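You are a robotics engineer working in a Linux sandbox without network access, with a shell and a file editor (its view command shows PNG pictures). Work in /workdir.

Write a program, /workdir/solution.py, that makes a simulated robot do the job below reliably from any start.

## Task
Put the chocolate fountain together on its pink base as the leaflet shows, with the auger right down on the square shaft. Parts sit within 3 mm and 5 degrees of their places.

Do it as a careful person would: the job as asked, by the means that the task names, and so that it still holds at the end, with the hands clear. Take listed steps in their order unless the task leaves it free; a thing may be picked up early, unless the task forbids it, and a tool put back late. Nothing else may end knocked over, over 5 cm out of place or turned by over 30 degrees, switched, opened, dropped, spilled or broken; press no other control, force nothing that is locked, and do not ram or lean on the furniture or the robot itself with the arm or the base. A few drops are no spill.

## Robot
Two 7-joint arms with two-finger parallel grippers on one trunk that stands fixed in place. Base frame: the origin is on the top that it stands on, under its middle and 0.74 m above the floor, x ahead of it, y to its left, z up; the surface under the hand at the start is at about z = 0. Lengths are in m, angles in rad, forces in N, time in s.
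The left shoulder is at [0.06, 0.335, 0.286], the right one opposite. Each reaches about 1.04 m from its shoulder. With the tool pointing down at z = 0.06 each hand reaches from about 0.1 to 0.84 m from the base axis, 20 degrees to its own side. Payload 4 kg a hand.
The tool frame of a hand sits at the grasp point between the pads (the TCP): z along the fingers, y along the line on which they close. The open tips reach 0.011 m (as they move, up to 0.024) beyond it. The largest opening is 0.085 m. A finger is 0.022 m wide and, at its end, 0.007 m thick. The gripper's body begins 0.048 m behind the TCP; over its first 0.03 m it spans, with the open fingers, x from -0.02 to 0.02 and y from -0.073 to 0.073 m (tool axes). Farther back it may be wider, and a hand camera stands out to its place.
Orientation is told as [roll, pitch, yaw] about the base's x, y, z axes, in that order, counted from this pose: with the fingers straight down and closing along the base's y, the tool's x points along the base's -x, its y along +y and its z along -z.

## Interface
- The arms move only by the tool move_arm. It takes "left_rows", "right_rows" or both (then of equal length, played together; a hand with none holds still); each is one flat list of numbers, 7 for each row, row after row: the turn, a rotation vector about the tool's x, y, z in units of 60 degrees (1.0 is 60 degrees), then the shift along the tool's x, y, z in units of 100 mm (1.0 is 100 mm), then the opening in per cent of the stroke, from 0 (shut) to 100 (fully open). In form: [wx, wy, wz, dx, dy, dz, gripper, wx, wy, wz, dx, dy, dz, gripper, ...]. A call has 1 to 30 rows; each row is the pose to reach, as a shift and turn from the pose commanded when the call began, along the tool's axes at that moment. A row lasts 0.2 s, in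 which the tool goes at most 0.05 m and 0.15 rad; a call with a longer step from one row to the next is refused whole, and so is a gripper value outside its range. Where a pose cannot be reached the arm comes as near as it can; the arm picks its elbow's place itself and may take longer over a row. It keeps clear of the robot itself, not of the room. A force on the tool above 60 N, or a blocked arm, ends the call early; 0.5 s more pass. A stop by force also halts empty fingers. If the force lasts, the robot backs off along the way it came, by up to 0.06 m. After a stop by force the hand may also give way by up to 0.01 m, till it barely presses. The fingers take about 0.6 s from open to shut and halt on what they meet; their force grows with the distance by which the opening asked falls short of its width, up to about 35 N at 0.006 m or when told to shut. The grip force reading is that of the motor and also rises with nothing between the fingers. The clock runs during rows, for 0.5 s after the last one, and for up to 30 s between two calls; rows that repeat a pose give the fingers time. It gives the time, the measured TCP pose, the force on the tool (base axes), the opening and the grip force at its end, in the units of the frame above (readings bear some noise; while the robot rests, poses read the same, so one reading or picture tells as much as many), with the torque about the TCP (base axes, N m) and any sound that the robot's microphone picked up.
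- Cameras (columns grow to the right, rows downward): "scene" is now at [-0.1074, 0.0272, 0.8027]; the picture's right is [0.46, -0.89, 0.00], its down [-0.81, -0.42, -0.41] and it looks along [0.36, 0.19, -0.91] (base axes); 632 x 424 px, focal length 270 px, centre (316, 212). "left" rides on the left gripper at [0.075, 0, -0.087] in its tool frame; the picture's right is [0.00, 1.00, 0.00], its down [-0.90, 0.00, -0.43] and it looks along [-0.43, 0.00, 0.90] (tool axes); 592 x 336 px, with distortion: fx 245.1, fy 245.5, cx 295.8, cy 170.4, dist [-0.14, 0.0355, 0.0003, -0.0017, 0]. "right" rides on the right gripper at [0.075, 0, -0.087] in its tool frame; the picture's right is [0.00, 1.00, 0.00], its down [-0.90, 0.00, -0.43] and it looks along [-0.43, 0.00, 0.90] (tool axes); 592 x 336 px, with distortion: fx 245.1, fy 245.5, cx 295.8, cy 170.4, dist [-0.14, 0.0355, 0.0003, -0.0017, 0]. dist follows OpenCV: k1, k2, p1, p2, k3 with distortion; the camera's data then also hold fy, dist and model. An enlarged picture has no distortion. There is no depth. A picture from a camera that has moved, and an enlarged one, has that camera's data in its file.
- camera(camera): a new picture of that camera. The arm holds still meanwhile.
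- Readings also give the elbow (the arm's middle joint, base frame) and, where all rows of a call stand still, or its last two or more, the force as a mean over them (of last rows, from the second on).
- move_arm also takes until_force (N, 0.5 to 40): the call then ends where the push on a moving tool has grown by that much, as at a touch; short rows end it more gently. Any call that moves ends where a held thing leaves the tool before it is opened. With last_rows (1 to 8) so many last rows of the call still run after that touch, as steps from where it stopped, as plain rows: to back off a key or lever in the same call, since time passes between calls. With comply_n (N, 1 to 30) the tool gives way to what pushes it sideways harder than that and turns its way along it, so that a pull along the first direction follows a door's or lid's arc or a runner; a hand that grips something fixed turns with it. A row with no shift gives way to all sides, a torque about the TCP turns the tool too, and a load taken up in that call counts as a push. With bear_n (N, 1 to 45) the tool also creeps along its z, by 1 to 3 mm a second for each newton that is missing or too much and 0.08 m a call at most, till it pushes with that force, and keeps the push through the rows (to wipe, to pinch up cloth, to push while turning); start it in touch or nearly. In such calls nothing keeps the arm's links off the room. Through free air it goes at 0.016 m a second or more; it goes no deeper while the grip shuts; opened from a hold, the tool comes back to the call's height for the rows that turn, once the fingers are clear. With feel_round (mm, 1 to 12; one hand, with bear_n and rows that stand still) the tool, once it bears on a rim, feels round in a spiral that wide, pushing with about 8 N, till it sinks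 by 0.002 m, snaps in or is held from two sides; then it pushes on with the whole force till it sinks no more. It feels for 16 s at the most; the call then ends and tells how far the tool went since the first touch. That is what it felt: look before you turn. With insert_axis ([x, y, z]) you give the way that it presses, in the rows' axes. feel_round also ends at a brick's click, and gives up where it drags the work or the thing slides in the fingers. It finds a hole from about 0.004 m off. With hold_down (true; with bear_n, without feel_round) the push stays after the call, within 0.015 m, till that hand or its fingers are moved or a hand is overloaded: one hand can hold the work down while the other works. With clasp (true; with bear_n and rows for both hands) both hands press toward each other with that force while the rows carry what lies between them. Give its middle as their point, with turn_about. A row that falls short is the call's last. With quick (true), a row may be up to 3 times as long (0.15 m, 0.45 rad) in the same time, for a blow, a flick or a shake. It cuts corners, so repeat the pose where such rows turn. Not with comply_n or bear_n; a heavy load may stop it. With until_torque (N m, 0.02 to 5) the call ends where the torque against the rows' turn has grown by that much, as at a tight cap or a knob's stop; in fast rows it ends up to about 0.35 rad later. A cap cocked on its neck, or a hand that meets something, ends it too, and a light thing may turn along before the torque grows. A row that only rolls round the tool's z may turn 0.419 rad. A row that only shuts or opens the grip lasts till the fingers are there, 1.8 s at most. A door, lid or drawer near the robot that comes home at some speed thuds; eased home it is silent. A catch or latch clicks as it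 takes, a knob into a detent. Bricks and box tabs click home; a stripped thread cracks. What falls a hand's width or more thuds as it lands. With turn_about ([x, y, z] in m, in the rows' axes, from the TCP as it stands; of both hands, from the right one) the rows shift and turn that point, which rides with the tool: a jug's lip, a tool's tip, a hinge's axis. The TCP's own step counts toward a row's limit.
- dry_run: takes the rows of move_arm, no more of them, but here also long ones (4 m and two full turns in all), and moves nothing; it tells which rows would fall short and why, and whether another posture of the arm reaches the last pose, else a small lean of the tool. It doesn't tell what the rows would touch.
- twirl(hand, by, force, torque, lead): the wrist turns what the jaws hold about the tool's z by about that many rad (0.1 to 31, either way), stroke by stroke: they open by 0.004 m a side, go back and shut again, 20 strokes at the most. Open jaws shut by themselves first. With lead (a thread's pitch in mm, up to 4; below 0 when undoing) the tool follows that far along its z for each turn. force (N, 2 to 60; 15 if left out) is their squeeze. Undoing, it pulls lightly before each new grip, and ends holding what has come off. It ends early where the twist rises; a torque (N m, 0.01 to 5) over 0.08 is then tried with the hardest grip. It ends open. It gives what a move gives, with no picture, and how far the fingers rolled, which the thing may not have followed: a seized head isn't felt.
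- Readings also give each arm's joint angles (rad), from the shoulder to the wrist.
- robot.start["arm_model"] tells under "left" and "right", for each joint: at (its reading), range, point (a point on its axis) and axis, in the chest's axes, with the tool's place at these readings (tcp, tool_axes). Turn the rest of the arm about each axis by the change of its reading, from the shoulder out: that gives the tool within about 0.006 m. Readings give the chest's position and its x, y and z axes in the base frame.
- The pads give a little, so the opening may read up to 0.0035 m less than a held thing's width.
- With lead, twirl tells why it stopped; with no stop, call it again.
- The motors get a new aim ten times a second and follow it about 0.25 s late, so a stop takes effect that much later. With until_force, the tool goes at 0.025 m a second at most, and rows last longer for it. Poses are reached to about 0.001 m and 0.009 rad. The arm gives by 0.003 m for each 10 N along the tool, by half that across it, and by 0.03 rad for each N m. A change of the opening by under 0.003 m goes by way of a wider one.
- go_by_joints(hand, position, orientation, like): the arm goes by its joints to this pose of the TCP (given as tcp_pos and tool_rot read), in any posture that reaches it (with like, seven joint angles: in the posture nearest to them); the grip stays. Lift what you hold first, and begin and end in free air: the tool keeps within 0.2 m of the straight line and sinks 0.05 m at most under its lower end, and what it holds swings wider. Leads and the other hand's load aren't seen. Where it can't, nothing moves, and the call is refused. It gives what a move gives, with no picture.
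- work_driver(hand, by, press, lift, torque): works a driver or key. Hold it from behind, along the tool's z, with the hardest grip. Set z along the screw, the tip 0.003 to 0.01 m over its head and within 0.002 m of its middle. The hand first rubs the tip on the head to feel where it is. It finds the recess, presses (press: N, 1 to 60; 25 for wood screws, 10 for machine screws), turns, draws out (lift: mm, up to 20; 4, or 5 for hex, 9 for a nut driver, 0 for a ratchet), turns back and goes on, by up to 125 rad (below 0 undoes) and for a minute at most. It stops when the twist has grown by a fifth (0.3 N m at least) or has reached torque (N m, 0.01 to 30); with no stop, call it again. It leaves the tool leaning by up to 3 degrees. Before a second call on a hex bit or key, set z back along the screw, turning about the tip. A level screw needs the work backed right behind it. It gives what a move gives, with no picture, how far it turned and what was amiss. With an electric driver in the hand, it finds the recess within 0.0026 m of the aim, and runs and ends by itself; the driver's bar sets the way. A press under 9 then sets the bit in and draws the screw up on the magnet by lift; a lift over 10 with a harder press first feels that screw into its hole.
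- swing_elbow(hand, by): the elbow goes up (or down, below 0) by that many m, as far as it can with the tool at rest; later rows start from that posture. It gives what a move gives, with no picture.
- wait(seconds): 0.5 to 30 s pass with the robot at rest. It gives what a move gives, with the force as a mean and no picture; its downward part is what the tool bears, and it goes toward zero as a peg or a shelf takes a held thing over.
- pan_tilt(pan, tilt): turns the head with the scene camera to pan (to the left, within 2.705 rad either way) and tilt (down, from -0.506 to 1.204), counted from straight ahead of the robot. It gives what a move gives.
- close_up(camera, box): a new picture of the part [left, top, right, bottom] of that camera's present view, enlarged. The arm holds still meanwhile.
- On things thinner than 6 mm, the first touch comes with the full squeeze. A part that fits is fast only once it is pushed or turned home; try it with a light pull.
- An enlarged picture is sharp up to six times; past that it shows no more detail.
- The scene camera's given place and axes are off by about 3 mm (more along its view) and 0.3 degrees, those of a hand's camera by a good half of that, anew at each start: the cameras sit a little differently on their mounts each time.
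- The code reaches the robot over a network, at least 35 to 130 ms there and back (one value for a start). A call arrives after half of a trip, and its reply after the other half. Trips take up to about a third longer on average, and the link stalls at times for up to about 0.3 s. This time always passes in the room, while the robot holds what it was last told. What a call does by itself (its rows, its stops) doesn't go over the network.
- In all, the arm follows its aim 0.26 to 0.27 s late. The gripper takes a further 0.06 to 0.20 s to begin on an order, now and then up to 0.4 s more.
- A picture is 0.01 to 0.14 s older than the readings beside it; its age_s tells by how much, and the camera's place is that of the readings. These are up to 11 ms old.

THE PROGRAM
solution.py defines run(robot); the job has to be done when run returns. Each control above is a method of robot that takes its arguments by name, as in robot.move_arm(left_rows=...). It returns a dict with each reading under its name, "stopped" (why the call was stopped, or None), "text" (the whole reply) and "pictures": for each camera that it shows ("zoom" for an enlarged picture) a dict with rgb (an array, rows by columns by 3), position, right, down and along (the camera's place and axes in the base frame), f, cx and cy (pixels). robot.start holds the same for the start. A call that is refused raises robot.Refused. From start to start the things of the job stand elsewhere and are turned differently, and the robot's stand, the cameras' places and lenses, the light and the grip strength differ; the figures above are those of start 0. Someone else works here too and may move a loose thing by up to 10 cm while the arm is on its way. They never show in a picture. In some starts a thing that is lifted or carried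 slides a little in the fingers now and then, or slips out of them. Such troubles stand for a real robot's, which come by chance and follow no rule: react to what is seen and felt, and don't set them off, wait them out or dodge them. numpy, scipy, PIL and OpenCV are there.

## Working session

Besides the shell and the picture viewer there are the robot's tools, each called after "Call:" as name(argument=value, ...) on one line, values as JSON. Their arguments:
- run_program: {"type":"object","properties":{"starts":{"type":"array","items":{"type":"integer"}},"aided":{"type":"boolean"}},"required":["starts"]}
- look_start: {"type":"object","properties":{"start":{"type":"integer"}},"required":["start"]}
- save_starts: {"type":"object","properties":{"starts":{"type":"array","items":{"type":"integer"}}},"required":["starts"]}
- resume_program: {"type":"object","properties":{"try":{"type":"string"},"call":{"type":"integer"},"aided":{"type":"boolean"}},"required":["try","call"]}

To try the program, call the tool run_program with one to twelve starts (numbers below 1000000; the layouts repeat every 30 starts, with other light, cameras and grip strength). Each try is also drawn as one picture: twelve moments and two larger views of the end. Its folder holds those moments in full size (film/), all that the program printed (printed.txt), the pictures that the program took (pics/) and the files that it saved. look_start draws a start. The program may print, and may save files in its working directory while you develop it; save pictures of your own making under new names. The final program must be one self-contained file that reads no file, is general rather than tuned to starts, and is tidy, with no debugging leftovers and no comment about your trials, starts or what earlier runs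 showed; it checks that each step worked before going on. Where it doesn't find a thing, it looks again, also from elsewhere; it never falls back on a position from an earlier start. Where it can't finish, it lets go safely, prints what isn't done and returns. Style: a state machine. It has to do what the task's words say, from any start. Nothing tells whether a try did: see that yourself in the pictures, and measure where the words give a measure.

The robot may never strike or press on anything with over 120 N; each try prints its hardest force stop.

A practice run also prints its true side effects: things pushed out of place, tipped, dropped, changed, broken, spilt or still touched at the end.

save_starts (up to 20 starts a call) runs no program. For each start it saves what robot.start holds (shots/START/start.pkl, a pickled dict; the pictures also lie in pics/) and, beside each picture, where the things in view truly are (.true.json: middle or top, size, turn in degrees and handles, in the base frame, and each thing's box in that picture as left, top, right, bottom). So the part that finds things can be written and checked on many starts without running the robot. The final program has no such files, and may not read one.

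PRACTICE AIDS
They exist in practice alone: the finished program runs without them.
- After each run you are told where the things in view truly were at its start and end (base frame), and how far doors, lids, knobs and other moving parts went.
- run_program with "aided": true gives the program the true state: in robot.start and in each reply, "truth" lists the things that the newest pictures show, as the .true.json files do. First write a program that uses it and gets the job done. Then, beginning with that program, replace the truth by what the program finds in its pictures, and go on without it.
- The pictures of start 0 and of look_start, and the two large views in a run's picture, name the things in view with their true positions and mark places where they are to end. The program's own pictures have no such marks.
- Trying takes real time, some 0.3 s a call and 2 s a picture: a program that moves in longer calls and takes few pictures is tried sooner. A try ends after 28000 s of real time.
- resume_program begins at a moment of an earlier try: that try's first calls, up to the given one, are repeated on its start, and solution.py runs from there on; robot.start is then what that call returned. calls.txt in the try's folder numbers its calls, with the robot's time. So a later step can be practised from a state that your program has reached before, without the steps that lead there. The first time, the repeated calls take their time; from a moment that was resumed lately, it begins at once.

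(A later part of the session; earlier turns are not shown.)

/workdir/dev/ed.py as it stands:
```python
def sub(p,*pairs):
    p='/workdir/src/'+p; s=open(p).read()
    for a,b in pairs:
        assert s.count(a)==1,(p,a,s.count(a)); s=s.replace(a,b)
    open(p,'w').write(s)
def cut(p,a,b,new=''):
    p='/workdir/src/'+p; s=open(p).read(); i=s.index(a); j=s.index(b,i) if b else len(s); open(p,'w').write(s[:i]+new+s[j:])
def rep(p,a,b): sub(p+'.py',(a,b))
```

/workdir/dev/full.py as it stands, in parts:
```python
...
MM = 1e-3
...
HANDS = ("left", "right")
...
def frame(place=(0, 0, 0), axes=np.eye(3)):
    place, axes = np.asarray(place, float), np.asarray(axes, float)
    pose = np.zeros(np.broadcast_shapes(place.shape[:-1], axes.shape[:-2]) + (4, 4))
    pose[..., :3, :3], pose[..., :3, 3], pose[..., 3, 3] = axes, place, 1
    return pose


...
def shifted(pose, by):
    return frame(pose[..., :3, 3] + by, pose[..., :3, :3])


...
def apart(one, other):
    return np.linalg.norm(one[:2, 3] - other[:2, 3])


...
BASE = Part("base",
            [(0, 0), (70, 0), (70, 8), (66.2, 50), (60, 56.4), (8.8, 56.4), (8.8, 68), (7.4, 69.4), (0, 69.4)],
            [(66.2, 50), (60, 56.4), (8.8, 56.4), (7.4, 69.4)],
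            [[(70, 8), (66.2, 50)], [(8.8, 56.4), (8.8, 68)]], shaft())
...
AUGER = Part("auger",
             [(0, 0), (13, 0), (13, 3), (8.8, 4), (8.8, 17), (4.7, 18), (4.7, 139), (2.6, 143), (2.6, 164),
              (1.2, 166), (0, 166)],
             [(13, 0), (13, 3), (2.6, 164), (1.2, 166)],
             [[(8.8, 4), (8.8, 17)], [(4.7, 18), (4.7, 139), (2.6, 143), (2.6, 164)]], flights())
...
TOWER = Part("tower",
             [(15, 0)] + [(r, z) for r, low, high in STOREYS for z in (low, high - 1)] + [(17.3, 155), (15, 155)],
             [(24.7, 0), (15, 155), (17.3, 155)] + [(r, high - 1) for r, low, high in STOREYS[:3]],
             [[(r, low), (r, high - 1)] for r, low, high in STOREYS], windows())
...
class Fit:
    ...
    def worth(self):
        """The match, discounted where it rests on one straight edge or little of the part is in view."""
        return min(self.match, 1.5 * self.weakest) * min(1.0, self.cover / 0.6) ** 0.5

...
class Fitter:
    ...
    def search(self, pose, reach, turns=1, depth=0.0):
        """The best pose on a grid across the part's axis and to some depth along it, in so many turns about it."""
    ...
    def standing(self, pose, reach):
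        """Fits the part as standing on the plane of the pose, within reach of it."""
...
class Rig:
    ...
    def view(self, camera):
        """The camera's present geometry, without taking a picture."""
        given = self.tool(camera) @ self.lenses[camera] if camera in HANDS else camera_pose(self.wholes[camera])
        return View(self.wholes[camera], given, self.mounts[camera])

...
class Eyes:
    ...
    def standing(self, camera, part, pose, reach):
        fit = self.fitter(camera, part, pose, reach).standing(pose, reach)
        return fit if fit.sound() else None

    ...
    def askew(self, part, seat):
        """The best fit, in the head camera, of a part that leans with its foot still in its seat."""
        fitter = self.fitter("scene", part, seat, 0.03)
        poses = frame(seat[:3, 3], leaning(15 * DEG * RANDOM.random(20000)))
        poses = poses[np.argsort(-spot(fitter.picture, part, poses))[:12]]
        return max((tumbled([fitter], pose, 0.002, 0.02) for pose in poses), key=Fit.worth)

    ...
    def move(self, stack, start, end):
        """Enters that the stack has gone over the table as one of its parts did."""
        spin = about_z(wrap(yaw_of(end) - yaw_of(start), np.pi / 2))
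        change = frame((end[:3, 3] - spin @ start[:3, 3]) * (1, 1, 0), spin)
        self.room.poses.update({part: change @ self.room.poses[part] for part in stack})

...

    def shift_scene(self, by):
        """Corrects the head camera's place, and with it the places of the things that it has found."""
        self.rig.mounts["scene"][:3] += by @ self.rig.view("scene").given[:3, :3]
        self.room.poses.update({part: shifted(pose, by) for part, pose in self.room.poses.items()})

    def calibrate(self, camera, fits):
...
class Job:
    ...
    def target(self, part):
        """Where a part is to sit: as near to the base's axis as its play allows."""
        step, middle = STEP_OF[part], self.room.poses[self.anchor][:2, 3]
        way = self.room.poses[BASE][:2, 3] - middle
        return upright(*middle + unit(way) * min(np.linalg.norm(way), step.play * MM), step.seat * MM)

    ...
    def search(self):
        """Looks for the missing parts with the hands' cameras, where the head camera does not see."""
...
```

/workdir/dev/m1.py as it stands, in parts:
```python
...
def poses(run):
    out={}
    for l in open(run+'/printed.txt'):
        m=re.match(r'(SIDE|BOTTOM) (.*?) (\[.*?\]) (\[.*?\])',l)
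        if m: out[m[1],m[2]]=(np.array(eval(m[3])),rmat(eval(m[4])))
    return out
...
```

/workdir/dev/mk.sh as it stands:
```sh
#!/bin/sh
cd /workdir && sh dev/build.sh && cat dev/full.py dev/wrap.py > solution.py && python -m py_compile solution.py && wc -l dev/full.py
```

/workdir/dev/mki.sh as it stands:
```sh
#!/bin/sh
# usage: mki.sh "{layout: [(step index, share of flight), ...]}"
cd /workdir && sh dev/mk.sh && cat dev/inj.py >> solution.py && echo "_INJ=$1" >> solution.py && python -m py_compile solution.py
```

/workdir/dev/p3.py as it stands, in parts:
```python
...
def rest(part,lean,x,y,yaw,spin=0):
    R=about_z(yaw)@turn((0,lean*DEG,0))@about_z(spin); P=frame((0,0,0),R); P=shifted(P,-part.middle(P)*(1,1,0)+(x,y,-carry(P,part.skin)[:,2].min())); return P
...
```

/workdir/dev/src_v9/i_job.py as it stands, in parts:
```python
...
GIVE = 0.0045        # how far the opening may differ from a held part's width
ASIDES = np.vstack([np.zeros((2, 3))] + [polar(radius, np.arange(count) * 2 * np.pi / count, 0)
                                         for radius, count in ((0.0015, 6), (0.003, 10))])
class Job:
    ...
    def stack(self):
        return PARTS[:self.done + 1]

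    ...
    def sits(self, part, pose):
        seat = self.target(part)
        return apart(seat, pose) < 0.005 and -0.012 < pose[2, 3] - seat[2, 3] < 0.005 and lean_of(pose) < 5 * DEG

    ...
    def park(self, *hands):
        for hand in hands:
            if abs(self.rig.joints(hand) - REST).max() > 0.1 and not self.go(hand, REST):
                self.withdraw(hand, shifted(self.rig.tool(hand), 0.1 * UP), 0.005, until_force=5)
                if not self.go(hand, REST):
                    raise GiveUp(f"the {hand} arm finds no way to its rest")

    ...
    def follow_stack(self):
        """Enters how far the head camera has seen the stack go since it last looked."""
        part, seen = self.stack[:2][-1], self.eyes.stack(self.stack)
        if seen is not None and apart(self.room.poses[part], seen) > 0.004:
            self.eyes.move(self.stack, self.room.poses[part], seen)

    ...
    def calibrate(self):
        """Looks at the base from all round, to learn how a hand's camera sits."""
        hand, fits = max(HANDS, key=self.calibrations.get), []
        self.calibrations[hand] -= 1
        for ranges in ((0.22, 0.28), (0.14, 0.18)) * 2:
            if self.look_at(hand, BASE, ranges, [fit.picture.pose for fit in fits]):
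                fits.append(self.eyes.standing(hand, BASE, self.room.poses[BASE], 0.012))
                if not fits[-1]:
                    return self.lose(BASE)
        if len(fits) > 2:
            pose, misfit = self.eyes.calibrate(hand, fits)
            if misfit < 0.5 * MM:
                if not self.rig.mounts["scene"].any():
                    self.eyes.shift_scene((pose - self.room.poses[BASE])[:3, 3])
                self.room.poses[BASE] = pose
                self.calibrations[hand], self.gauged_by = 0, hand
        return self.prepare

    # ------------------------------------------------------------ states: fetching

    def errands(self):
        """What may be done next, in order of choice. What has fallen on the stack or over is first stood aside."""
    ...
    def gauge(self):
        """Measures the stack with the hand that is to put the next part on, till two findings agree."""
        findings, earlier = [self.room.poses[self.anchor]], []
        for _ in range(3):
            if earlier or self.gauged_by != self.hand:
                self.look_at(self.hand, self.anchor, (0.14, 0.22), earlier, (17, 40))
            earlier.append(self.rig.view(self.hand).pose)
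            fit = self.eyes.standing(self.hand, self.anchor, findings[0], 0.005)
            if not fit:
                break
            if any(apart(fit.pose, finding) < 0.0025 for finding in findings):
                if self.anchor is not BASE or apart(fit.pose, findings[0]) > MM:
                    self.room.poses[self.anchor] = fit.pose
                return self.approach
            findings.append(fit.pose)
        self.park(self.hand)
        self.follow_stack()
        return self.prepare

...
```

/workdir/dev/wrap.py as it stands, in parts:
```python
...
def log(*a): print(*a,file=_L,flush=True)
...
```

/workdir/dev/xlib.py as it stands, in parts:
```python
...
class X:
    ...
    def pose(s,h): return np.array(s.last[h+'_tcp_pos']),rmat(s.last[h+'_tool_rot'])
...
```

```bash
cd /workdir; awk '/ calibrate /{f=1} /INJECT/{f=0} f{print}' runs/040_start162/log.txt | grep -v "NONE m0.[012]" | grep -v "^   #.*move_arm.*l[0-9.]* $" | cut -c1-170 | head -130
```

```text
#58 t83 cpu29 calibrate basin None
   [32] standing left base m0.67 c1.00 dz-2.5 [ 245.84 -104.77   -0.06] y175 l0.0 T[243, -105, 42] z0 y-94 l0
   [33] standing left base m0.88 c1.00 dz-2.6 [ 243.69 -105.18   -0.05] y-180 l0.0 T[243, -105, 42] z0 y-94 l0
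   [34] standing left base m0.80 c1.00 dz-2.6 [ 244.79 -106.35   -0.06] y175 l0.0 T[243, -105, 42] z0 y-94 l0
   [35] standing left base m0.93 c1.00 dz-2.6 [ 244.83 -105.4    -0.05] y176 l0.0 T[243, -105, 42] z0 y-94 l0
   cal left 4 [-0.27  1.46 -2.42  2.36  1.95  1.51] [ 244.4  -105.46    0.  ] y175 l0.0 misfit 0.18
#69 t119 cpu33 prepare basin None
#69 t119 cpu33 calibrate basin None
   [36] standing right base m0.72 c1.00 dz-5.6 [ 244.62 -107.41   -0.14] y178 l0.0 T[243, -105, 42] z0 y-94 l0
   [37] standing right base m0.43 c1.00 dz-3.3 [ 245.8  -106.79   -0.08] y-177 l0.0 T[243, -105, 42] z0 y-94 l0
   [38] standing right base m0.75 c1.00 dz-5.6 [ 245.07 -105.65   -0.13] y179 l0.0 T[243, -105, 42] z0 y-94 l0
   [39] standing right base NONE m0.33 c1.00 dz0.0 [ 247.2  -105.06    0.74] y175 l0.0 T[243, -105, 42] z0 y-94 l0
#82 t162 cpu38 find basin None
   [40] standing scene base m0.75 c1.00 dz-4.8 [ 246.02 -110.23   -0.12] y-4 l0.0 T[243, -105, 42] z0 y-94 l0
   scan scene left: [] []
#91 t171 cpu40 prepare basin None
#91 t171 cpu40 calibrate basin None
   [41] standing right base m0.73 c1.00 dz-5.7 [ 244.6  -107.12   -0.26] y84 l0.0 T[243, -105, 42] z0 y-94 l0
   [42] standing right base m0.81 c1.00 dz-6.0 [ 245.78 -106.39   -0.25] y83 l0.0 T[243, -105, 42] z0 y-94 l0
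   [43] standing right base m0.69 c1.00 dz-5.8 [ 245.76 -104.57   -0.26] y-4 l0.0 T[243, -105, 42] z0 y-94 l0
   [44] standing right base m0.42 c1.00 dz1.2 [ 245.96 -107.73   -0.09] y8 l0.0 T[243, -105, 42] z0 y-94 l0
   cal right 4 [ -0.5    6.59  -2.58  24.75   2.57 -12.12] [ 244.99 -106.46    0.  ] y84 l0.0 misfit 1.83
#101 t207 cpu44 prepare basin None
#101 t207 cpu44 calibrate basin None
   [45] standing right base m0.93 c1.00 dz-2.0 [ 244.91 -105.51   -0.16] y3 l0.0 T[243, -105, 42] z0 y-94 l0
   [46] standing right base m0.82 c1.00 dz-2.0 [ 243.05 -107.64   -0.16] y74 l0.0 T[243, -105, 42] z0 y-94 l0
   [47] standing right base m0.78 c1.00 dz-3.7 [ 244.97 -105.24   -0.2 ] y-3 l0.0 T[243, -105, 42] z0 y-94 l0
   [48] standing right base m0.80 c1.00 dz-1.7 [ 245.47 -106.26   -0.15] y-3 l0.0 T[243, -105, 42] z0 y-94 l0
   cal right 4 [-0.13  0.27 -6.5  -2.03  0.95  0.08] [ 243.8  -105.54    0.  ] y3 l0.0 misfit 0.24
#109 t238 cpu48 prepare basin None
   plan basin  at6 slack30 right cost 3.74 tilt 11
#110 t238 cpu50 gauge basin right
   [49] standing right base m0.92 c1.00 dz-0.1 [ 243.96 -105.4    -0.  ] y85 l0.0 T[243, -105, 42] z0 y-94 l0
#111 t238 cpu51 approach basin right
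   [50] standing right basin m0.85 c0.98 dz1.4 [275.19 107.93  -0.08] y-86 l0.0 T[274, 108, 18] z0 y94 l0
   [51] standing right basin m0.84 c0.95 dz1.2 [275.2  108.18  -0.05] y-86 l0.0 T[274, 108, 18] z0 y94 l0
#118 t253 cpu52 take basin right
   [52] standing scene base m0.55 c1.00 dz-2.7 [ 245.73 -110.39   -0.07] y87 l0.0 T[243, -105, 42] z0 y-94 l0
   todo [(1, 0.668981123471687), (4, 0.3006984400096609), (6, 0.5771389951955981)]
#120 t255 cpu53 bring basin right
   nominal [ 245.26 -110.66  113.77] y-44 l0.3 mid [ 245.29 -110.56  131.67] T[244, -112, 131] z113 y136 l0 o58.7
#121 t262 cpu54 align basin right
   [53] held right basin SLIDESEARCH m0.66 c0.77 dz0.4 [ 245.36 -111.61  113.78] y-44 l0.3 T[245, -111, 132] z113 y136 l0
   stray pink 0.00 cm2
#123 t262 cpu55 insert basin right
   #128 move_arm right t276 F[-0.4  0.9 -1.5] M[0.01 0.02 0.01] o58.7 [ 245.14 -109.96   69.88] y-44 l0.2 ["stopped in row 4 (right hand): TOUCH"]
   #130 move_arm right t278 F[ 0.3  3.2 -1.8] M[ 0.06  0.02 -0.04] o58.7 [ 245.17 -110.04   69.66] y-44 l0.1 ["stopped in row 6 (right hand): TOUCH"]
   #132 move_arm right t281 F[-1.5  3.1 -2.3] M[ 0.07  0.06 -0.01] o58.7 [ 244.93 -109.98   73.56] y-44 l0.4 ["stopped in row 1 (right hand): TOUCH"]
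   #133 move_arm right t282 F[-1.2  1.4 -2.6] M[ 0.05 -0.04  0.02] o58.7 [ 245.14 -110.08   69.77] y-44 l0.3 ["stopped in row 5 (right hand): TOUCH"]
   #135 move_arm right t285 F[ 0.   0.3 -3. ] M[ 0.03 -0.01  0.  ] o58.7 [ 245.24 -109.88   73.57] y-44 l0.3 ["stopped in row 1 (right hand): TOUCH"]
   #136 move_arm right t287 F[-0.9  1.7 -2.5] M[ 0.02 -0.02  0.01] o58.7 [ 245.34 -109.98   69.67] y-44 l0.3 ["stopped in row 6 (right hand): TOUCH"]
   #141 move_arm right t292 F[-0.5  0.7 -0.1] M[ 0.02 -0.03  0.02] o58.7 [ 244.36 -108.32   68.46] y-44 l0.2 ["stopped in row 8 (right hand): TOUCH"]
   #144 move_arm right t295 F[ 0.7  0.3 -2.7] M[ 0.01 -0.02 -0.02] o58.7 [ 244.26 -110.02   69.86] y-44 l0.2 ["stopped in row 4 (right hand): TOUCH"]
   #149 move_arm right t300 F[-0.8  4.1 -2.2] M[0.07 0.01 0.03] o58.7 [ 245.24 -110.1    71.95] y-44 l0.4 ["stopped in row 5 (right hand): TOUCH"]
   #153 move_arm right t305 F[-2.7  2.2 -1.8] M[ 0.04  0.02 -0.03] o58.7 [ 244.99 -110.58   72.43] y-44 l0.9 ["stopped in row 6 (right hand): TOUCH"]
   #155 move_arm right t307 F[-2.6  3.4 -2.2] M[ 0.07  0.06 -0.01] o58.7 [ 245.89 -109.62   76.74] y-44 l1.2 ["stopped in row 2 (right hand): TOUCH"]
   #156 move_arm right t309 F[-3.3  2.6 -2.4] M[ 0.01  0.05 -0.03] o58.7 [ 245.38 -110.47   69.83] y-44 l0.9 ["stopped in row 8 (right hand): TOUCH"]
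   #160 move_arm right t314 F[-0.4  0.  -1.8] M[ 0.01 -0.01 -0.02] o58.7 [ 248.56 -106.68   70.03] y-44 l1.1 ["stopped in row 7 (right hand): TOUCH"]
   #165 move_arm right t319 F[-2.   1.6 -0.9] M[0.03 0.04 0.  ] o58.7 [ 245.79 -107.21   66.83] y-44 l1.4 ["stopped in row 8 (right hand): TOUCH"]
   #168 move_arm right t323 F[-2.   1.1 -1.7] M[0.03 0.07 0.02] o58.7 [ 244.49 -107.01   65.73] y-44 l1.4 ["stopped in row 8 (right hand): TOUCH"]
   #172 move_arm right t328 F[ 0.   1.2 -1.4] M[0.08 0.   0.03] o58.7 [ 243.52 -107.94   66.73] y-44 l1.2 ["stopped in row 6 (right hand): TOUCH"]
   #176 move_arm right t331 F[ 1.   0.1 -2. ] M[ 0.01  0.03 -0.02] o58.7 [ 243.04 -110.66   69.43] y-44 l1.2 ["stopped in row 3 (right hand): TOUCH"]
   #181 move_arm right t336 F[ 0.8  2.9 -3.1] M[ 0.07 -0.01 -0.02] o58.7 [ 243.24 -110.98   70.52] y-44 l1.3 ["stopped in row 5 (right hand): TOUCH"]
   #185 move_arm right t341 F[-1.5  2.8 -2.2] M[ 0.04 -0.02 -0.03] o58.7 [ 244.77 -111.99   72.92] y-44 l1.9 ["stopped in row 5 (right hand): TOUCH"]
   #189 move_arm right t346 F[-4.   3.5 -1. ] M[ 0.05  0.08 -0.03] o58.7 [ 246.51 -111.56   71.11] y-44 l2.5 ["stopped in row 8 (right hand): TOUCH"]
   #192 move_arm right t349 F[-2.9  2.  -2.1] M[0.08 0.02 0.  ] o58.7 [ 246.67 -110.45   73.3 ] y-44 l2.4 ["stopped in row 4 (right hand): TOUCH"]
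#193 t350 cpu56 remove basin right
   [54] held right basin SLIDESEARCH m0.63 c0.78 dz0.4 [ 247.89 -111.19  114.41] y-44 l2.2 T[248, -112, 132] z110 y136 l2
   #196 go_by_joints right t360 F[ 0.4  1.3 -1.5] M[-0.01  0.01 -0.02] o58.7 [218.92 -41.77 161.19] y-53 l10.0 
   #197 go_by_joints right t362 F[ 0.2 -0.4 -1.8] M[-0.02 -0.01  0.02] o58.7 [309.88  90.49  49.97] y-108 l0.1 
   nominal [309.88  90.49  49.97] y-108 l0.1 mid [309.87  90.46  67.87] T[310, 91, 67] z49 y72 l0 o58.7
#197 t362 cpu62 set_down basin right
   [55] held right basin SLIDESEARCH m0.82 c0.77 dz0.3 [310.68  90.95  49.98] y-108 l0.1 T[310, 91, 67] z49 y72 l0
   #200 move_arm right t369 F[ 0.9 -0.6 -1.9] M[-0.02  0.    0.03] o58.7 [311.08  90.35   0.68] y-108 l0.1 ["stopped in row 15 (right hand): TOUCH"]
   [56] standing right basin m0.89 c0.99 dz1.3 [311.21  90.68   0.03] y72 l0.0 T[310, 91, 18] z0 y72 l0
#203 t372 cpu63 prepare basin right
   plan basin  at6 slack30 left cost 3.60 tilt 8
#204 t372 cpu65 gauge basin left
   [57] standing left base m0.85 c1.00 dz-0.0 [ 244.49 -107.37   -0.  ] y84 l0.0 T[243, -107, 42] z0 y-94 l0
   [58] standing left base m0.78 c1.00 dz0.2 [ 244.53 -107.64    0.  ] y-1 l0.0 T[243, -107, 42] z0 y-94 l0
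#211 t397 cpu67 approach basin left
   [59] standing left basin m0.84 c0.99 dz0.9 [311.84  90.49   0.04] y72 l0.0 T[310, 91, 18] z0 y72 l0
   [60] standing left basin m0.80 c0.94 dz0.7 [312.02  90.27   0.06] y72 l0.0 T[310, 91, 18] z0 y72 l0
#219 t419 cpu68 take basin left
   [61] standing scene base m0.68 c1.00 dz-4.6 [ 245.94 -112.31   -0.11] y-1 l0.0 T[243, -107, 42] z0 y-94 l0
#221 t422 cpu69 bring basin left
   nominal [ 246.6  -112.42  114.25] y81 l0.3 mid [ 246.51 -112.4   132.15] T[244, -112, 132] z114 y80 l0 o59.5
#222 t428 cpu69 align basin left
   [62] held left basin SLIDESEARCH m0.65 c0.77 dz0.8 [ 245.22 -112.37  114.26] y80 l0.3 T[244, -112, 132] z114 y80 l0
   stray pink 0.00 cm2
#224 t428 cpu71 insert basin left
   #227 move_arm left t440 F[-0.7  0.  -2.5] M[ 0.01  0.02 -0.01] o59.5 [ 245.92 -111.37   70.46] y80 l0.3 ["stopped in row 18 (left hand): TOUCH"]
   #229 move_arm left t443 F[-1.1  1.3 -1.2] M[ 0.02  0.02 -0.04] o59.5 [ 245.62 -111.87   72.06] y80 l0.3 ["stopped in row 5 (left hand): TOUCH"]
   #234 move_arm left t448 F[-2.2  3.1  0.1] M[0.05 0.01 0.02] o59.5 [ 247.06 -110.79   70.48] y80 l0.3 ["stopped in row 7 (left hand): TOUCH"]
   #236 move_arm left t451 F[-2.9  3.1 -1.7] M[ 0.04  0.05 -0.05] o59.5 [ 247.17 -110.77   73.21] y80 l0.6 ["stopped in row 3 (left hand): TOUCH"]
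   #241 move_arm left t457 F[-0.6  0.4 -2.4] M[-0.02 -0.06  0.01] o59.5 [ 244.4  -110.83   67.67] y81 l0.1 ["stopped in row 11 (left hand): TOUCH"]
   #244 move_arm left t460 F[ 1.1 -0.4 -1.9] M[-0.03 -0.01 -0.02] o59.5 [ 245.4  -112.43   69.17] y81 l0.1 ["stopped in row 6 (left hand): TOUCH"]
   #246 move_arm left t462 F[-0.6  0.5 -2.6] M[ 0.01 -0.01 -0.01] o59.5 [ 245.   -112.33   72.87] y81 l0.1 ["stopped in row 1 (left hand): TOUCH"]
   #247 move_arm left t464 F[ 0.3  0.6 -1.9] M[ 0.01  0.01 -0.03] o59.5 [ 245.3  -112.13   69.17] y81 l0.1 ["stopped in row 6 (left hand): TOUCH"]
   #252 move_arm left t469 F[-1.8  2.6 -3. ] M[ 0.09  0.02 -0.01] o59.5 [ 245.89 -111.87   69.71] y80 l0.7 ["stopped in row 6 (left hand): TOUCH"]
   #257 move_arm left t475 F[-1.5  3.1 -1.6] M[0.02 0.02 0.01] o59.5 [ 248.01 -111.14   71.15] y80 l1.3 ["stopped in row 6 (left hand): TOUCH"]
   #259 move_arm left t478 F[-2.4  1.2 -2. ] M[ 0.05  0.03 -0.05] o59.5 [ 248.01 -110.85   69.05] y80 l1.3 ["stopped in row 7 (left hand): TOUCH"]
   #264 move_arm left t484 F[ 0.3  0.1 -2.1] M[-0.03 -0.01 -0.06] o59.5 [ 245.75 -109.14   64.24] y80 l1.1 ["stopped in row 10 (left hand): TOUCH"]
#264 t484 cpu71 release basin left
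#266 t487 cpu71 verify basin left
   [63] standing left basin m0.65 c0.96 dz0.5 [ 245.31 -107.93   56.41] y80 l0.0 T[244, -108, 74] z56 y80 l0
#267 t487 cpu72 prepare basin left
   plan auger  at103 slack30 right cost 5.26 tilt 27
#268 t487 cpu81 gauge auger right
   [64] standing right basin m0.81 c0.98 dz0.7 [ 244.42 -107.94   56.42] y80 l0.0 T[244, -108, 74] z56 y80 l0
#274 t509 cpu83 approach auger right
   [65] standing right auger m0.79 c1.00 dz2.3 [154.71 249.29   0.05] y-131 l0.0 T[153, 250, 83] z0 y-118 l0
   [66] standing right auger m0.84 c1.00 dz1.1 [154.38 249.75   0.07] y-159 l0.0 T[153, 250, 83] z0 y-118 l0
#281 t522 cpu85 take auger right
   [67] standing scene basin m0.78 c0.98 dz-3.4 [ 246.81 -112.4    56.33] y80 l0.0 T[244, -108, 74] z56 y80 l0
   #285 move_arm right t532 F[-0.5  0.3  0.3] M[-0.03  0.03  0.02] o55.8 [236.32  29.92 150.98] y-132 l0.8 ['heard: thud']
```

View /workdir/runs/040_start162/film.png

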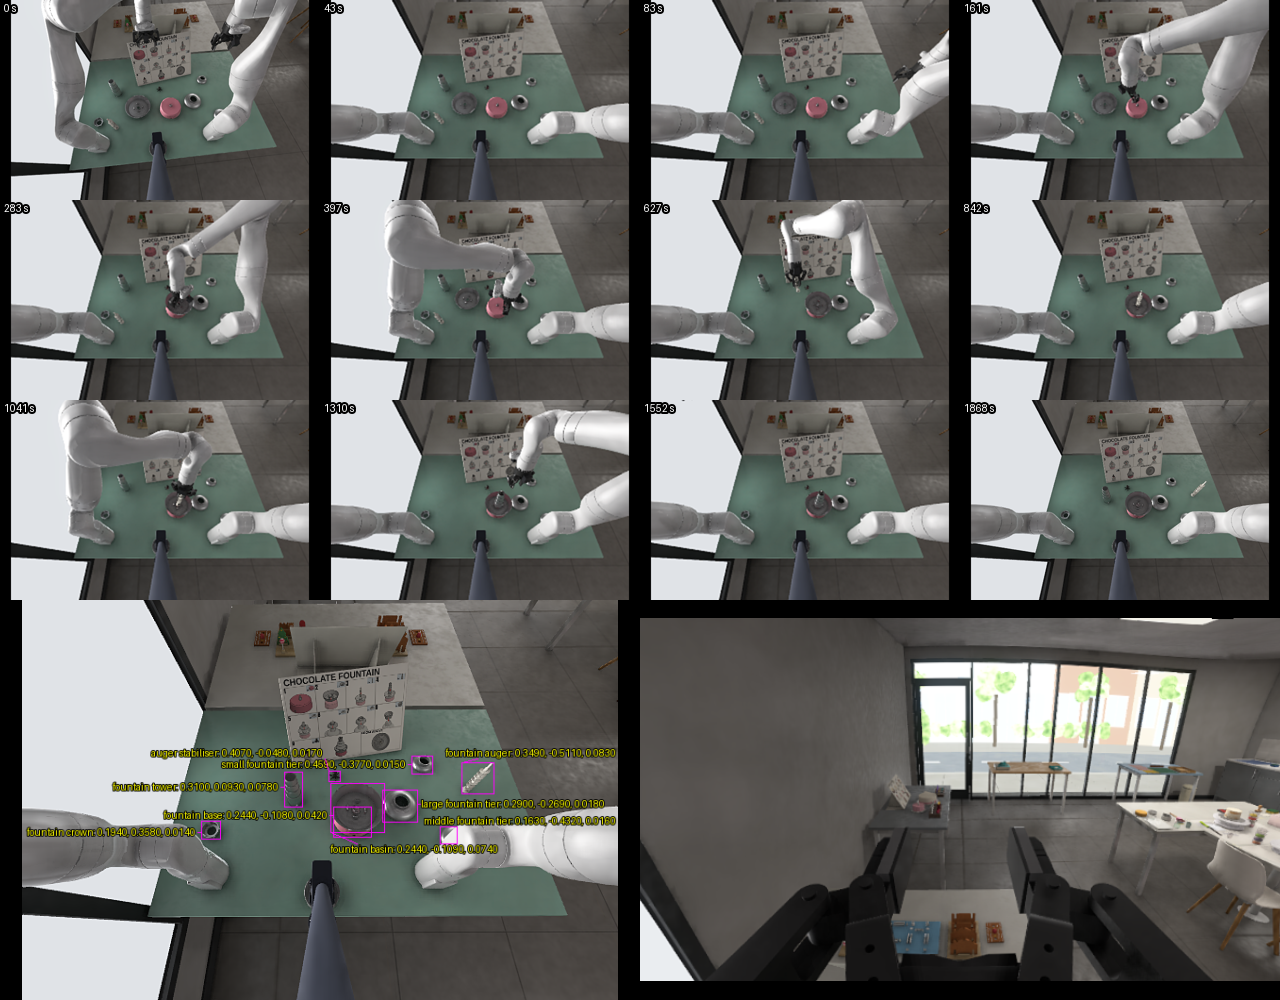

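```bash
cd /workdir; grep "standing scene \(base\|basin\) " runs/040_start162/log.txt | cut -c1-150 | head -20; cat > dev/sb.py <<'E'
import glob,re,sys,numpy as np
for f in sorted(glob.glob('/workdir/runs/03[4-9]_*/log.txt')+glob.glob('/workdir/runs/04*/log.txt')):
    L=open(f).read().split('\n'); st=''; first=None; rest=[]
    for m in L:
        if m.startswith('#'): st=m.split()[3]
        g=re.search(r'standing (scene) (base|basin) ()m([\d.]+) c([\d.]+) dz([-\d.]+) \[\s*([-\d.]+)\s+([-\d.]+)\s+([-\d.]+)\s*\].*T\[(-?\d+), (-?\d+)',m)
        if g:
            e=(float(g[7])-int(g[10]),float(g[8])-int(g[11]))
            if g[2]=='base' and first is None: first=(np.round(e,1),g[4],g[6])
            if st in('take','align'): rest.append(np.hypot(*e))
    if rest and max(rest)>2.5: print(f.split('/')[3],first,np.round(rest,1)[:16])
E
python dev/sb.py; ls -la runs/040_start162/log.pkl
```

```text
   [3] standing scene base m0.59 c1.00 dz-3.1 [ 244.24 -110.01   -0.08] y88 l0.0 T[243, -105, 42] z0 y-94 l0
   [7] standing scene basin NONE m0.17 c1.00 dz0.0 [ 239.48 -121.38   -2.88] y-54 l0.0 T[274, 108, 18] z0 y94 l0
   [8] standing scene basin m0.78 c1.00 dz-4.3 [275.09 101.64  -0.1 ] y-86 l0.0 T[274, 108, 18] z0 y94 l0
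   [9] standing scene base NONE m0.26 c1.00 dz0.0 [ 227.46 -104.26   -0.36] y-157 l0.0 T[243, -105, 42] z0 y-94 l0
   [40] standing scene base m0.75 c1.00 dz-4.8 [ 246.02 -110.23   -0.12] y-4 l0.0 T[243, -105, 42] z0 y-94 l0
   [52] standing scene base m0.55 c1.00 dz-2.7 [ 245.73 -110.39   -0.07] y87 l0.0 T[243, -105, 42] z0 y-94 l0
   [61] standing scene base m0.68 c1.00 dz-4.6 [ 245.94 -112.31   -0.11] y-1 l0.0 T[243, -107, 42] z0 y-94 l0
   [67] standing scene basin m0.78 c0.98 dz-3.4 [ 246.81 -112.4    56.33] y80 l0.0 T[244, -108, 74] z56 y80 l0
   [68] standing scene basin m0.78 c0.97 dz-3.2 [ 246.72 -112.39   56.34] y80 l0.0 T[244, -108, 74] z56 y80 l0
   [91] standing scene basin m0.74 c0.97 dz-3.5 [ 246.82 -112.4    56.35] y80 l0.0 T[244, -108, 74] z56 y80 l0
   [93] standing scene basin m0.78 c0.86 dz-3.2 [ 246.73 -112.41   56.36] y80 l0.0 T[244, -108, 74] z56 y80 l0
   [98] standing scene basin m0.77 c0.91 dz-3.3 [ 246.72 -112.43   56.36] y80 l0.0 T[244, -108, 74] z56 y80 l0
   [117] standing scene basin m0.73 c0.91 dz-3.5 [ 246.81 -112.41   56.36] y80 l0.0 T[244, -108, 74] z56 y80 l0
   [119] standing scene basin m0.77 c0.86 dz-3.2 [ 246.71 -112.43   56.37] y80 l0.0 T[244, -108, 74] z56 y80 l0
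   [125] standing scene basin m0.80 c0.79 dz-3.5 [ 246.76 -112.45   56.38] y80 l0.0 T[244, -108, 74] z56 y80 l0
   [127] standing scene basin m0.80 c0.80 dz-3.5 [ 246.67 -112.45   56.38] y80 l0.0 T[244, -108, 74] z56 y80 l0
   [132] standing scene basin m0.76 c0.80 dz-3.3 [ 246.48 -113.3    56.38] y79 l0.0 T[243, -109, 74] z56 y80 l0
   [267] standing scene basin m0.76 c0.90 dz-3.5 [ 246.69 -113.31   56.4 ] y79 l0.0 T[244, -109, 74] z56 y80 l0
   [269] standing scene basin m0.76 c0.91 dz-3.7 [ 246.78 -113.36   56.4 ] y80 l0.0 T[244, -109, 74] z56 y80 l0
   [271] standing scene basin m0.76 c0.91 dz-3.7 [ 246.78 -113.36   56.4 ] y79 l0.0 T[244, -109, 74] z56 y80 l0
040_start162 (array([ 1.2, -5. ]), '0.59', '-3.1') [6.  6.1 5.2 5.2 5.2 5.2 5.2 5.2 5.2]
-rw-r--r-- 1 agent agent 68585258 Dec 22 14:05 runs/040_start162/log.pkl
```

```bash
cd /workdir/dev; python - <<'E'
from ed import rep
rep('i_job','''                if not self.rig.mounts["scene"].any():
                    self.eyes.shift_scene((pose - self.room.poses[BASE])[:3, 3])
                self.room.poses[BASE] = pose
                self.calibrations[hand], self.gauged_by = 0, hand
''','''                self.calibrations[hand], self.gauged_by = 0, hand
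                if not self.rig.mounts["scene"].any():
                    self.park(hand)
                    self.eyes.calibrate_scene(BASE, pose)
                self.room.poses[BASE] = pose
''')
rep('i_job','''to learn how a hand's camera sits."""''','''to learn how a hand's camera sits, and then the head's."""''')
rep('h_eyes','''    def shift_scene(self, by):
        """Corrects the head camera's place, and with it the places of the things that it has found."""
        self.rig.mounts["scene"][:3] += by @ self.rig.view("scene").given[:3, :3]
        self.room.poses.update({part: shifted(pose, by) for part, pose in self.room.poses.items()})
''','''    def calibrate_scene(self, part, pose):
        """Corrects the head camera's place by a part's known pose, and with it the places of the things found."""
        if fit := self.standing("scene", part, pose, 0.015):
            by = (pose - fit.pose)[:3, 3]
            self.rig.mounts["scene"][:3] += by @ self.rig.view("scene").given[:3, :3]
            self.room.poses.update({thing: shifted(place, by) for thing, place in self.room.poses.items()})
''')
rep('i_job','''        """Enters how far the head camera has seen the stack go since it last looked."""
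        part, seen = self.stack[:2][-1], self.eyes.stack(self.stack)
        if seen is not None and apart(self.room.poses[part], seen) > 0.004:
''','''        """Enters where the head camera sees the stack, if that has clearly been moved."""
        part, seen = self.stack[:2][-1], self.eyes.stack(self.stack)
        if seen is not None and apart(self.room.poses[part], seen) > DRIFT:
''')
rep('i_job','''ASIDES = np.vstack''','''DRIFT = 0.007        # up to what shift of the stack only the hands' cameras are believed
ASIDES = np.vstack''')
rep('i_job','''findings[0], 0.005)
            if not fit:
                break
            if any(apart(fit.pose, finding) < 0.0025 for finding in findings):
                if self.anchor is not BASE or apart(fit.pose, findings[0]) > MM:
                    self.room.poses[self.anchor] = fit.pose
                return self.approach
''','''known, DRIFT)
            if not fit:
                break
            if any(apart(fit.pose, finding) < 0.0025 for finding in findings):
                if apart(fit.pose, known) > DRIFT / 2:
                    self.eyes.move(self.stack, known, frame(fit.pose[:3, 3], known[:3, :3]))
                if self.anchor is not BASE or apart(fit.pose, known) > MM:
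                    self.room.poses[self.anchor] = fit.pose
                return self.approach
''')
rep('i_job','''        findings, earlier = [self.room.poses[self.anchor]], []
''','''        known = self.room.poses[self.anchor]
        findings, earlier = [known], []
''')
E
cd ..; sh dev/mk.sh; sed -n '/def gauge/,/def approach/p' src/i_job.py; awk '/^#760 /{f=1} f{print}' runs/040_start162/log.txt | grep -v "NONE m0.[01]" | grep -v "^   #.*move_arm" | cut -c1-170 | head -60
```

```text
2203 dev/full.py
    def gauge(self):
        """Measures the stack with the hand that is to put the next part on, till two findings agree."""
        known = self.room.poses[self.anchor]
        findings, earlier = [known], []
        for _ in range(3):
            if earlier or self.gauged_by != self.hand:
                self.look_at(self.hand, self.anchor, (0.14, 0.22), earlier, (17, 40))
            earlier.append(self.rig.view(self.hand).pose)
            fit = self.eyes.standing(self.hand, self.anchor, known, DRIFT)
            if not fit:
                break
            if any(apart(fit.pose, finding) < 0.0025 for finding in findings):
                if apart(fit.pose, known) > DRIFT / 2:
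                    self.eyes.move(self.stack, known, frame(fit.pose[:3, 3], known[:3, :3]))
                if self.anchor is not BASE or apart(fit.pose, known) > MM:
                    self.room.poses[self.anchor] = fit.pose
                return self.approach
            findings.append(fit.pose)
        self.park(self.hand)
        self.follow_stack()
        return self.prepare

    def approach(self):
#760 t1680 cpu390 take auger right
#761 t1681 cpu390 remove auger right
   !! MOVED tower [0.243, -0.11, 0.138] -> [0.244, -0.109, 0.272] 0
   !! MOVED tower [0.244, -0.109, 0.272] -> [0.245, -0.109, 0.331] 0
   [233] held right tower SLIDESEARCH m0.60 c0.98 dz1.0 [ 243.3  -112.21  251.34] y13 l0.9 T[245, -109, 331] z253 y-144 l0
   !! MOVED tower [0.245, -0.109, 0.331] -> [0.31, 0.092, 0.13] 1
   #765 go_by_joints right t1700 F[ 1.1 -0.2 -2. ] M[0.02 0.01 0.03] o34.8 [310.12  89.48  50.12] y38 l0.1 
   nominal [310.12  89.48  50.12] y38 l0.1 mid [310.02  89.61 127.62] T[310, 92, 130] z52 y-120 l1 o34.8
#765 t1700 cpu396 set_down auger right
   [234] held right tower SLIDESEARCH m0.50 c0.97 dz1.9 [310.59  89.1   50.16] y83 l0.1 T[310, 92, 130] z52 y-120 l1
   !! MOVED tower [0.31, 0.092, 0.13] -> [0.309, 0.092, 0.094] 1
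   !! MOVED tower [0.309, 0.092, 0.094] -> [0.31, 0.092, 0.078] 0
   [235] standing right tower m0.70 c1.00 dz-0.5 [310.82  92.24  -0.01] y1 l0.0 T[310, 93, 78] z0 y-120 l0
#771 t1711 cpu399 prepare auger right
   plan auger  at103 slack30 right cost 7.42 tilt 36
#772 t1711 cpu408 gauge auger right
   !! MOVED auger [0.244, -0.108, 0.152] -> [0.239, -0.12, 0.152] 9
   [236] standing right basin m0.73 c0.97 dz0.8 [ 244.85 -108.58   56.48] y80 l0.0 T[244, -109, 74] z56 y80 l0
   !! MOVED auger [0.239, -0.12, 0.152] -> [0.267, -0.116, 0.154] 18
   [237] standing right basin m0.70 c0.97 dz1.0 [ 243.93 -109.03   56.49] y80 l0.0 T[244, -109, 74] z56 y80 l0
#776 t1734 cpu410 approach auger right
   !! MOVED auger [0.269, -0.116, 0.154] -> [0.281, -0.135, 0.147] 34
   [238] standing right auger NONE m0.35 c0.88 dz0.0 [ 177.94 -444.24   -0.13] y85 l0.0 T[281, -135, 147] z68 y-175 l34
#780 t1741 cpu411 find auger right
   scan scene left: ['auger'] ['auger 0.33 [167.64 393.75  13.  ]', 'auger 0.37 [ 398.63 -192.35   13.  ]']
   [248] standing right auger NONE m0.24 c0.97 dz0.0 [ 210.76 -429.09   -0.16] y-127 l0.0 T[281, -135, 147] z68 y-175 l34
   [249] standing right auger NONE m0.21 c0.97 dz0.0 [ 194.64 -400.27   -0.1 ] y-0 l0.0 T[281, -135, 147] z68 y-175 l34
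   scan right left: ['auger'] []
   [251, 252, 253] rummage auger lead 0.39 [ 253.59 -129.74   78.  ] m0.41 c0.92 mid [ 281.31 -134.15  147.98] l34 T[281, -135, 147] z68 y-175 l34
   [254, 255, 256] rummage auger lead 0.39 [ 253.59 -129.74   78.  ] m0.22 c0.90 mid [ 288.86 -141.87  146.71] l9 T[281, -135, 147] z68 y-175 l34
   [257, 258, 259] rummage auger lead 0.39 [ 253.59 -129.74   78.  ] m0.41 c0.92 mid [ 281.02 -134.06  147.38] l33 T[281, -135, 147] z68 y-175 l34
   [260] refit right auger m0.72 c1.00 dz0.0 [ 246.6  -109.96   82.11] y-167 l33.8 T[281, -135, 147] z68 y-175 l34
#815 t1814 cpu449 prepare auger right
   plan auger ASIDE at103 slack24 right cost 0.94 tilt 0
#816 t1814 cpu453 approach auger right
   [261] refit right auger m0.82 c1.00 dz0.0 [ 245.63 -108.4    83.54] y178 l33.6 T[281, -135, 147] z68 y-175 l34
   [262] refit right auger m0.71 c1.00 dz0.0 [ 245.3  -108.53   82.93] y177 l33.2 T[281, -135, 147] z68 y-175 l34
#824 t1829 cpu453 take auger right
#825 t1830 cpu453 remove auger right
   [263] held right auger m0.60 c0.98 dz0.0 [ 244.49 -108.31  184.13] y-180 l33.2 T[281, -135, 248] z168 y-175 l34
   #828 go_by_joints right t1841 F[-0.3  0.6 -0.7] M[-0.01 -0.01 -0.04] o26.3 [ 349.18 -510.05   49.66] y106 l0.1 
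   nominal [ 349.18 -510.05   49.66] y106 l0.1 mid [ 349.27 -509.88  132.66] T[348, -513, 127] z44 y105 l1 o26.3
#828 t1841 cpu457 set_down auger right
   [264] held right auger m0.64 c0.97 dz-0.1 [ 350.22 -509.03   49.66] y91 l0.1 T[348, -512, 127] z44 y105 l1
   [265] standing right auger m0.85 c1.00 dz1.0 [ 350.24 -511.24    0.02] y89 l0.0 T[349, -511, 83] z0 y105 l0
#834 t1850 cpu458 prepare auger right
   plan auger  at103 slack30 right cost 4.66 tilt 0
#835 t1850 cpu460 gauge auger right
   [267] standing scene basin m0.76 c0.90 dz-3.5 [ 246.69 -113.31   56.4 ] y79 l0.0 T[244, -109, 74] z56 y80 l0
#839 t1861 cpu461 prepare auger right
   plan auger  at103 slack30 right cost 4.51 tilt 0
#840 t1861 cpu464 gauge auger right
   [269] standing scene basin m0.76 c0.91 dz-3.7 [ 246.78 -113.36   56.4 ] y80 l0.0 T[244, -109, 74] z56 y80 l0
#842 t1861 cpu465 prepare auger right
   plan auger  at103 slack30 right cost 4.46 tilt 0
#843 t1861 cpu467 gauge auger right
   [271] standing scene basin m0.76 c0.91 dz-3.7 [ 246.78 -113.36   56.4 ] y79 l0.0 T[244, -109, 74] z56 y80 l0
   GIVEUP GiveUp("no progress at 'prepare'") Traceback (most recent call last):
  File "solution.py", line 2191, in run
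    raise GiveUp(f"no progress at '{state.__name__}'")
```

```bash
cd /workdir; cat > dev/fp.py <<'E'
import glob,re,sys,numpy as np,collections
R=collections.defaultdict(list)
for f in sorted(glob.glob('/workdir/runs/03[4-9]_*/log.txt')+glob.glob('/workdir/runs/04*/log.txt')):
    L=open(f).read().split('\n'); st=''
    for m in L:
        if m.startswith('#'): st=m.split()[3]
        g=re.search(r'standing (left|right) ([a-z ]+?) (NONE )?m([\d.]+) c([\d.]+) dz([-\d.]+) \[\s*([-\d.]+)\s+([-\d.]+)\s+([-\d.]+)\s*\].*T\[(-?\d+), (-?\d+).* l(\d+)',m)
        if g and st in('find','search') and float(g[4])>.33:
            e=np.hypot(float(g[7])-int(g[10]),float(g[8])-int(g[11]))
            R[g[2],bool(e<8 and int(g[12])<5)].append(float(g[4]))
for k in sorted(R): print(k,len(R[k]),sorted(R[k])[:12] if k[1] else sorted(R[k])[-12:])
E
python dev/fp.py; grep -n "def clashes" -A14 src/d_arm.py
```

```text
('auger', False) 8 [0.38, 0.38, 0.38, 0.38, 0.39, 0.42, 0.42, 0.45]
('auger', True) 57 [0.41, 0.48, 0.5, 0.52, 0.53, 0.53, 0.53, 0.53, 0.54, 0.54, 0.54, 0.55]
('base', True) 1 [0.8]
('basin', True) 3 [0.87, 0.89, 0.95]
('crown', True) 43 [0.6, 0.72, 0.73, 0.75, 0.75, 0.75, 0.77, 0.78, 0.78, 0.79, 0.79, 0.79]
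('large tier', True) 19 [0.58, 0.6, 0.62, 0.65, 0.68, 0.68, 0.71, 0.72, 0.76, 0.76, 0.8, 0.8]
('middle tier', False) 2 [0.35, 0.36]
('middle tier', True) 19 [0.54, 0.59, 0.59, 0.59, 0.6, 0.62, 0.62, 0.65, 0.67, 0.67, 0.69, 0.72]
('small tier', True) 17 [0.48, 0.63, 0.66, 0.66, 0.68, 0.7, 0.71, 0.72, 0.75, 0.78, 0.81, 0.82]
('stabiliser', True) 10 [0.77, 0.78, 0.79, 0.79, 0.79, 0.8, 0.81, 0.82, 0.86, 0.87]
('tower', True) 71 [0.34, 0.36, 0.42, 0.45, 0.45, 0.47, 0.48, 0.49, 0.49, 0.5, 0.5, 0.5]
154:    def clashes(self, part, pose):
155-        """Whether a part in this pose would be where a known one is."""
156-        core = carry(pose, UP * np.linspace(0.2, 0.8, 4)[:, None] * part.height)
157-        return self.from_parts(core, self.poses).min() < part.radius - 0.01 or any(
158-            np.linalg.norm(part.middle(pose) - known.middle(place)) < 0.8 * known.radius
159-            for known, place in self.poses.items())
160-
161-    def pierces(self, part, pose):
162-        """Whether much of a part in this pose would be within the table, the leaflet's stand or another part."""
163-        flesh = carry(pose, part.flesh)
164-        within = [known.contains(local(place, flesh)) for known, place in self.poses.items() if known is not part]
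165-        return np.any(within + [self.from_leaflet(flesh) < 0, flesh[:, 2] < -0.003], 0).mean() > 0.3
166-
167-    def from_faces(self, points):
168-        return local(self.leaflet, points) @ self.FACES[:, :3].T - self.FACES[:, 3]
```

```bash
cd /workdir/dev; python - <<'E'
from ed import rep
rep('i_job','''        """A bare auger is easily knocked askew. Then it counts as not yet put on."""
        if self.stack[-1] is AUGER:
            self.park(*HANDS)
            if not self.eyes.standing("scene", AUGER, self.room.poses[AUGER], 0.003):
''','''        """The auger is easily knocked askew till the tower is over it. Then it counts as not yet put on."""
        if self.stack[-1] is AUGER:
            self.park(*HANDS)
            covered = TOWER in self.room.lost and self.eyes.standing("scene", TOWER, self.target(TOWER), 0.004)
            if not covered and not self.eyes.standing("scene", AUGER, self.room.poses[AUGER], 0.003):
''')
rep('i_job','''        if fit and fit.worth() > 0.38:
''','''        if fit and fit.worth() > (0.46 if part is AUGER else 0.38):
''')
E
cd ..; grep -h "refit .* auger" runs/03[5-9]*/log.txt runs/04*/log.txt | awk '{print $5}' | sort | head -12 | tr '\n' ' '; sh dev/mki.sh "[78,(0,.2,.1,.95),(1,.2,.1,.95),(2,.4,.1,.99),(3,.2,.2,.95),(4,.2,.2,.95),(5,.3,.3,.95),(6,.3,.3,.95),(7,.3,.3,.95)]"
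```

```text
m0.36 m0.37 m0.37 m0.40 m0.43 m0.45 m0.45 m0.46 m0.50 m0.51 m0.52 m0.52 2204 dev/full.py
```

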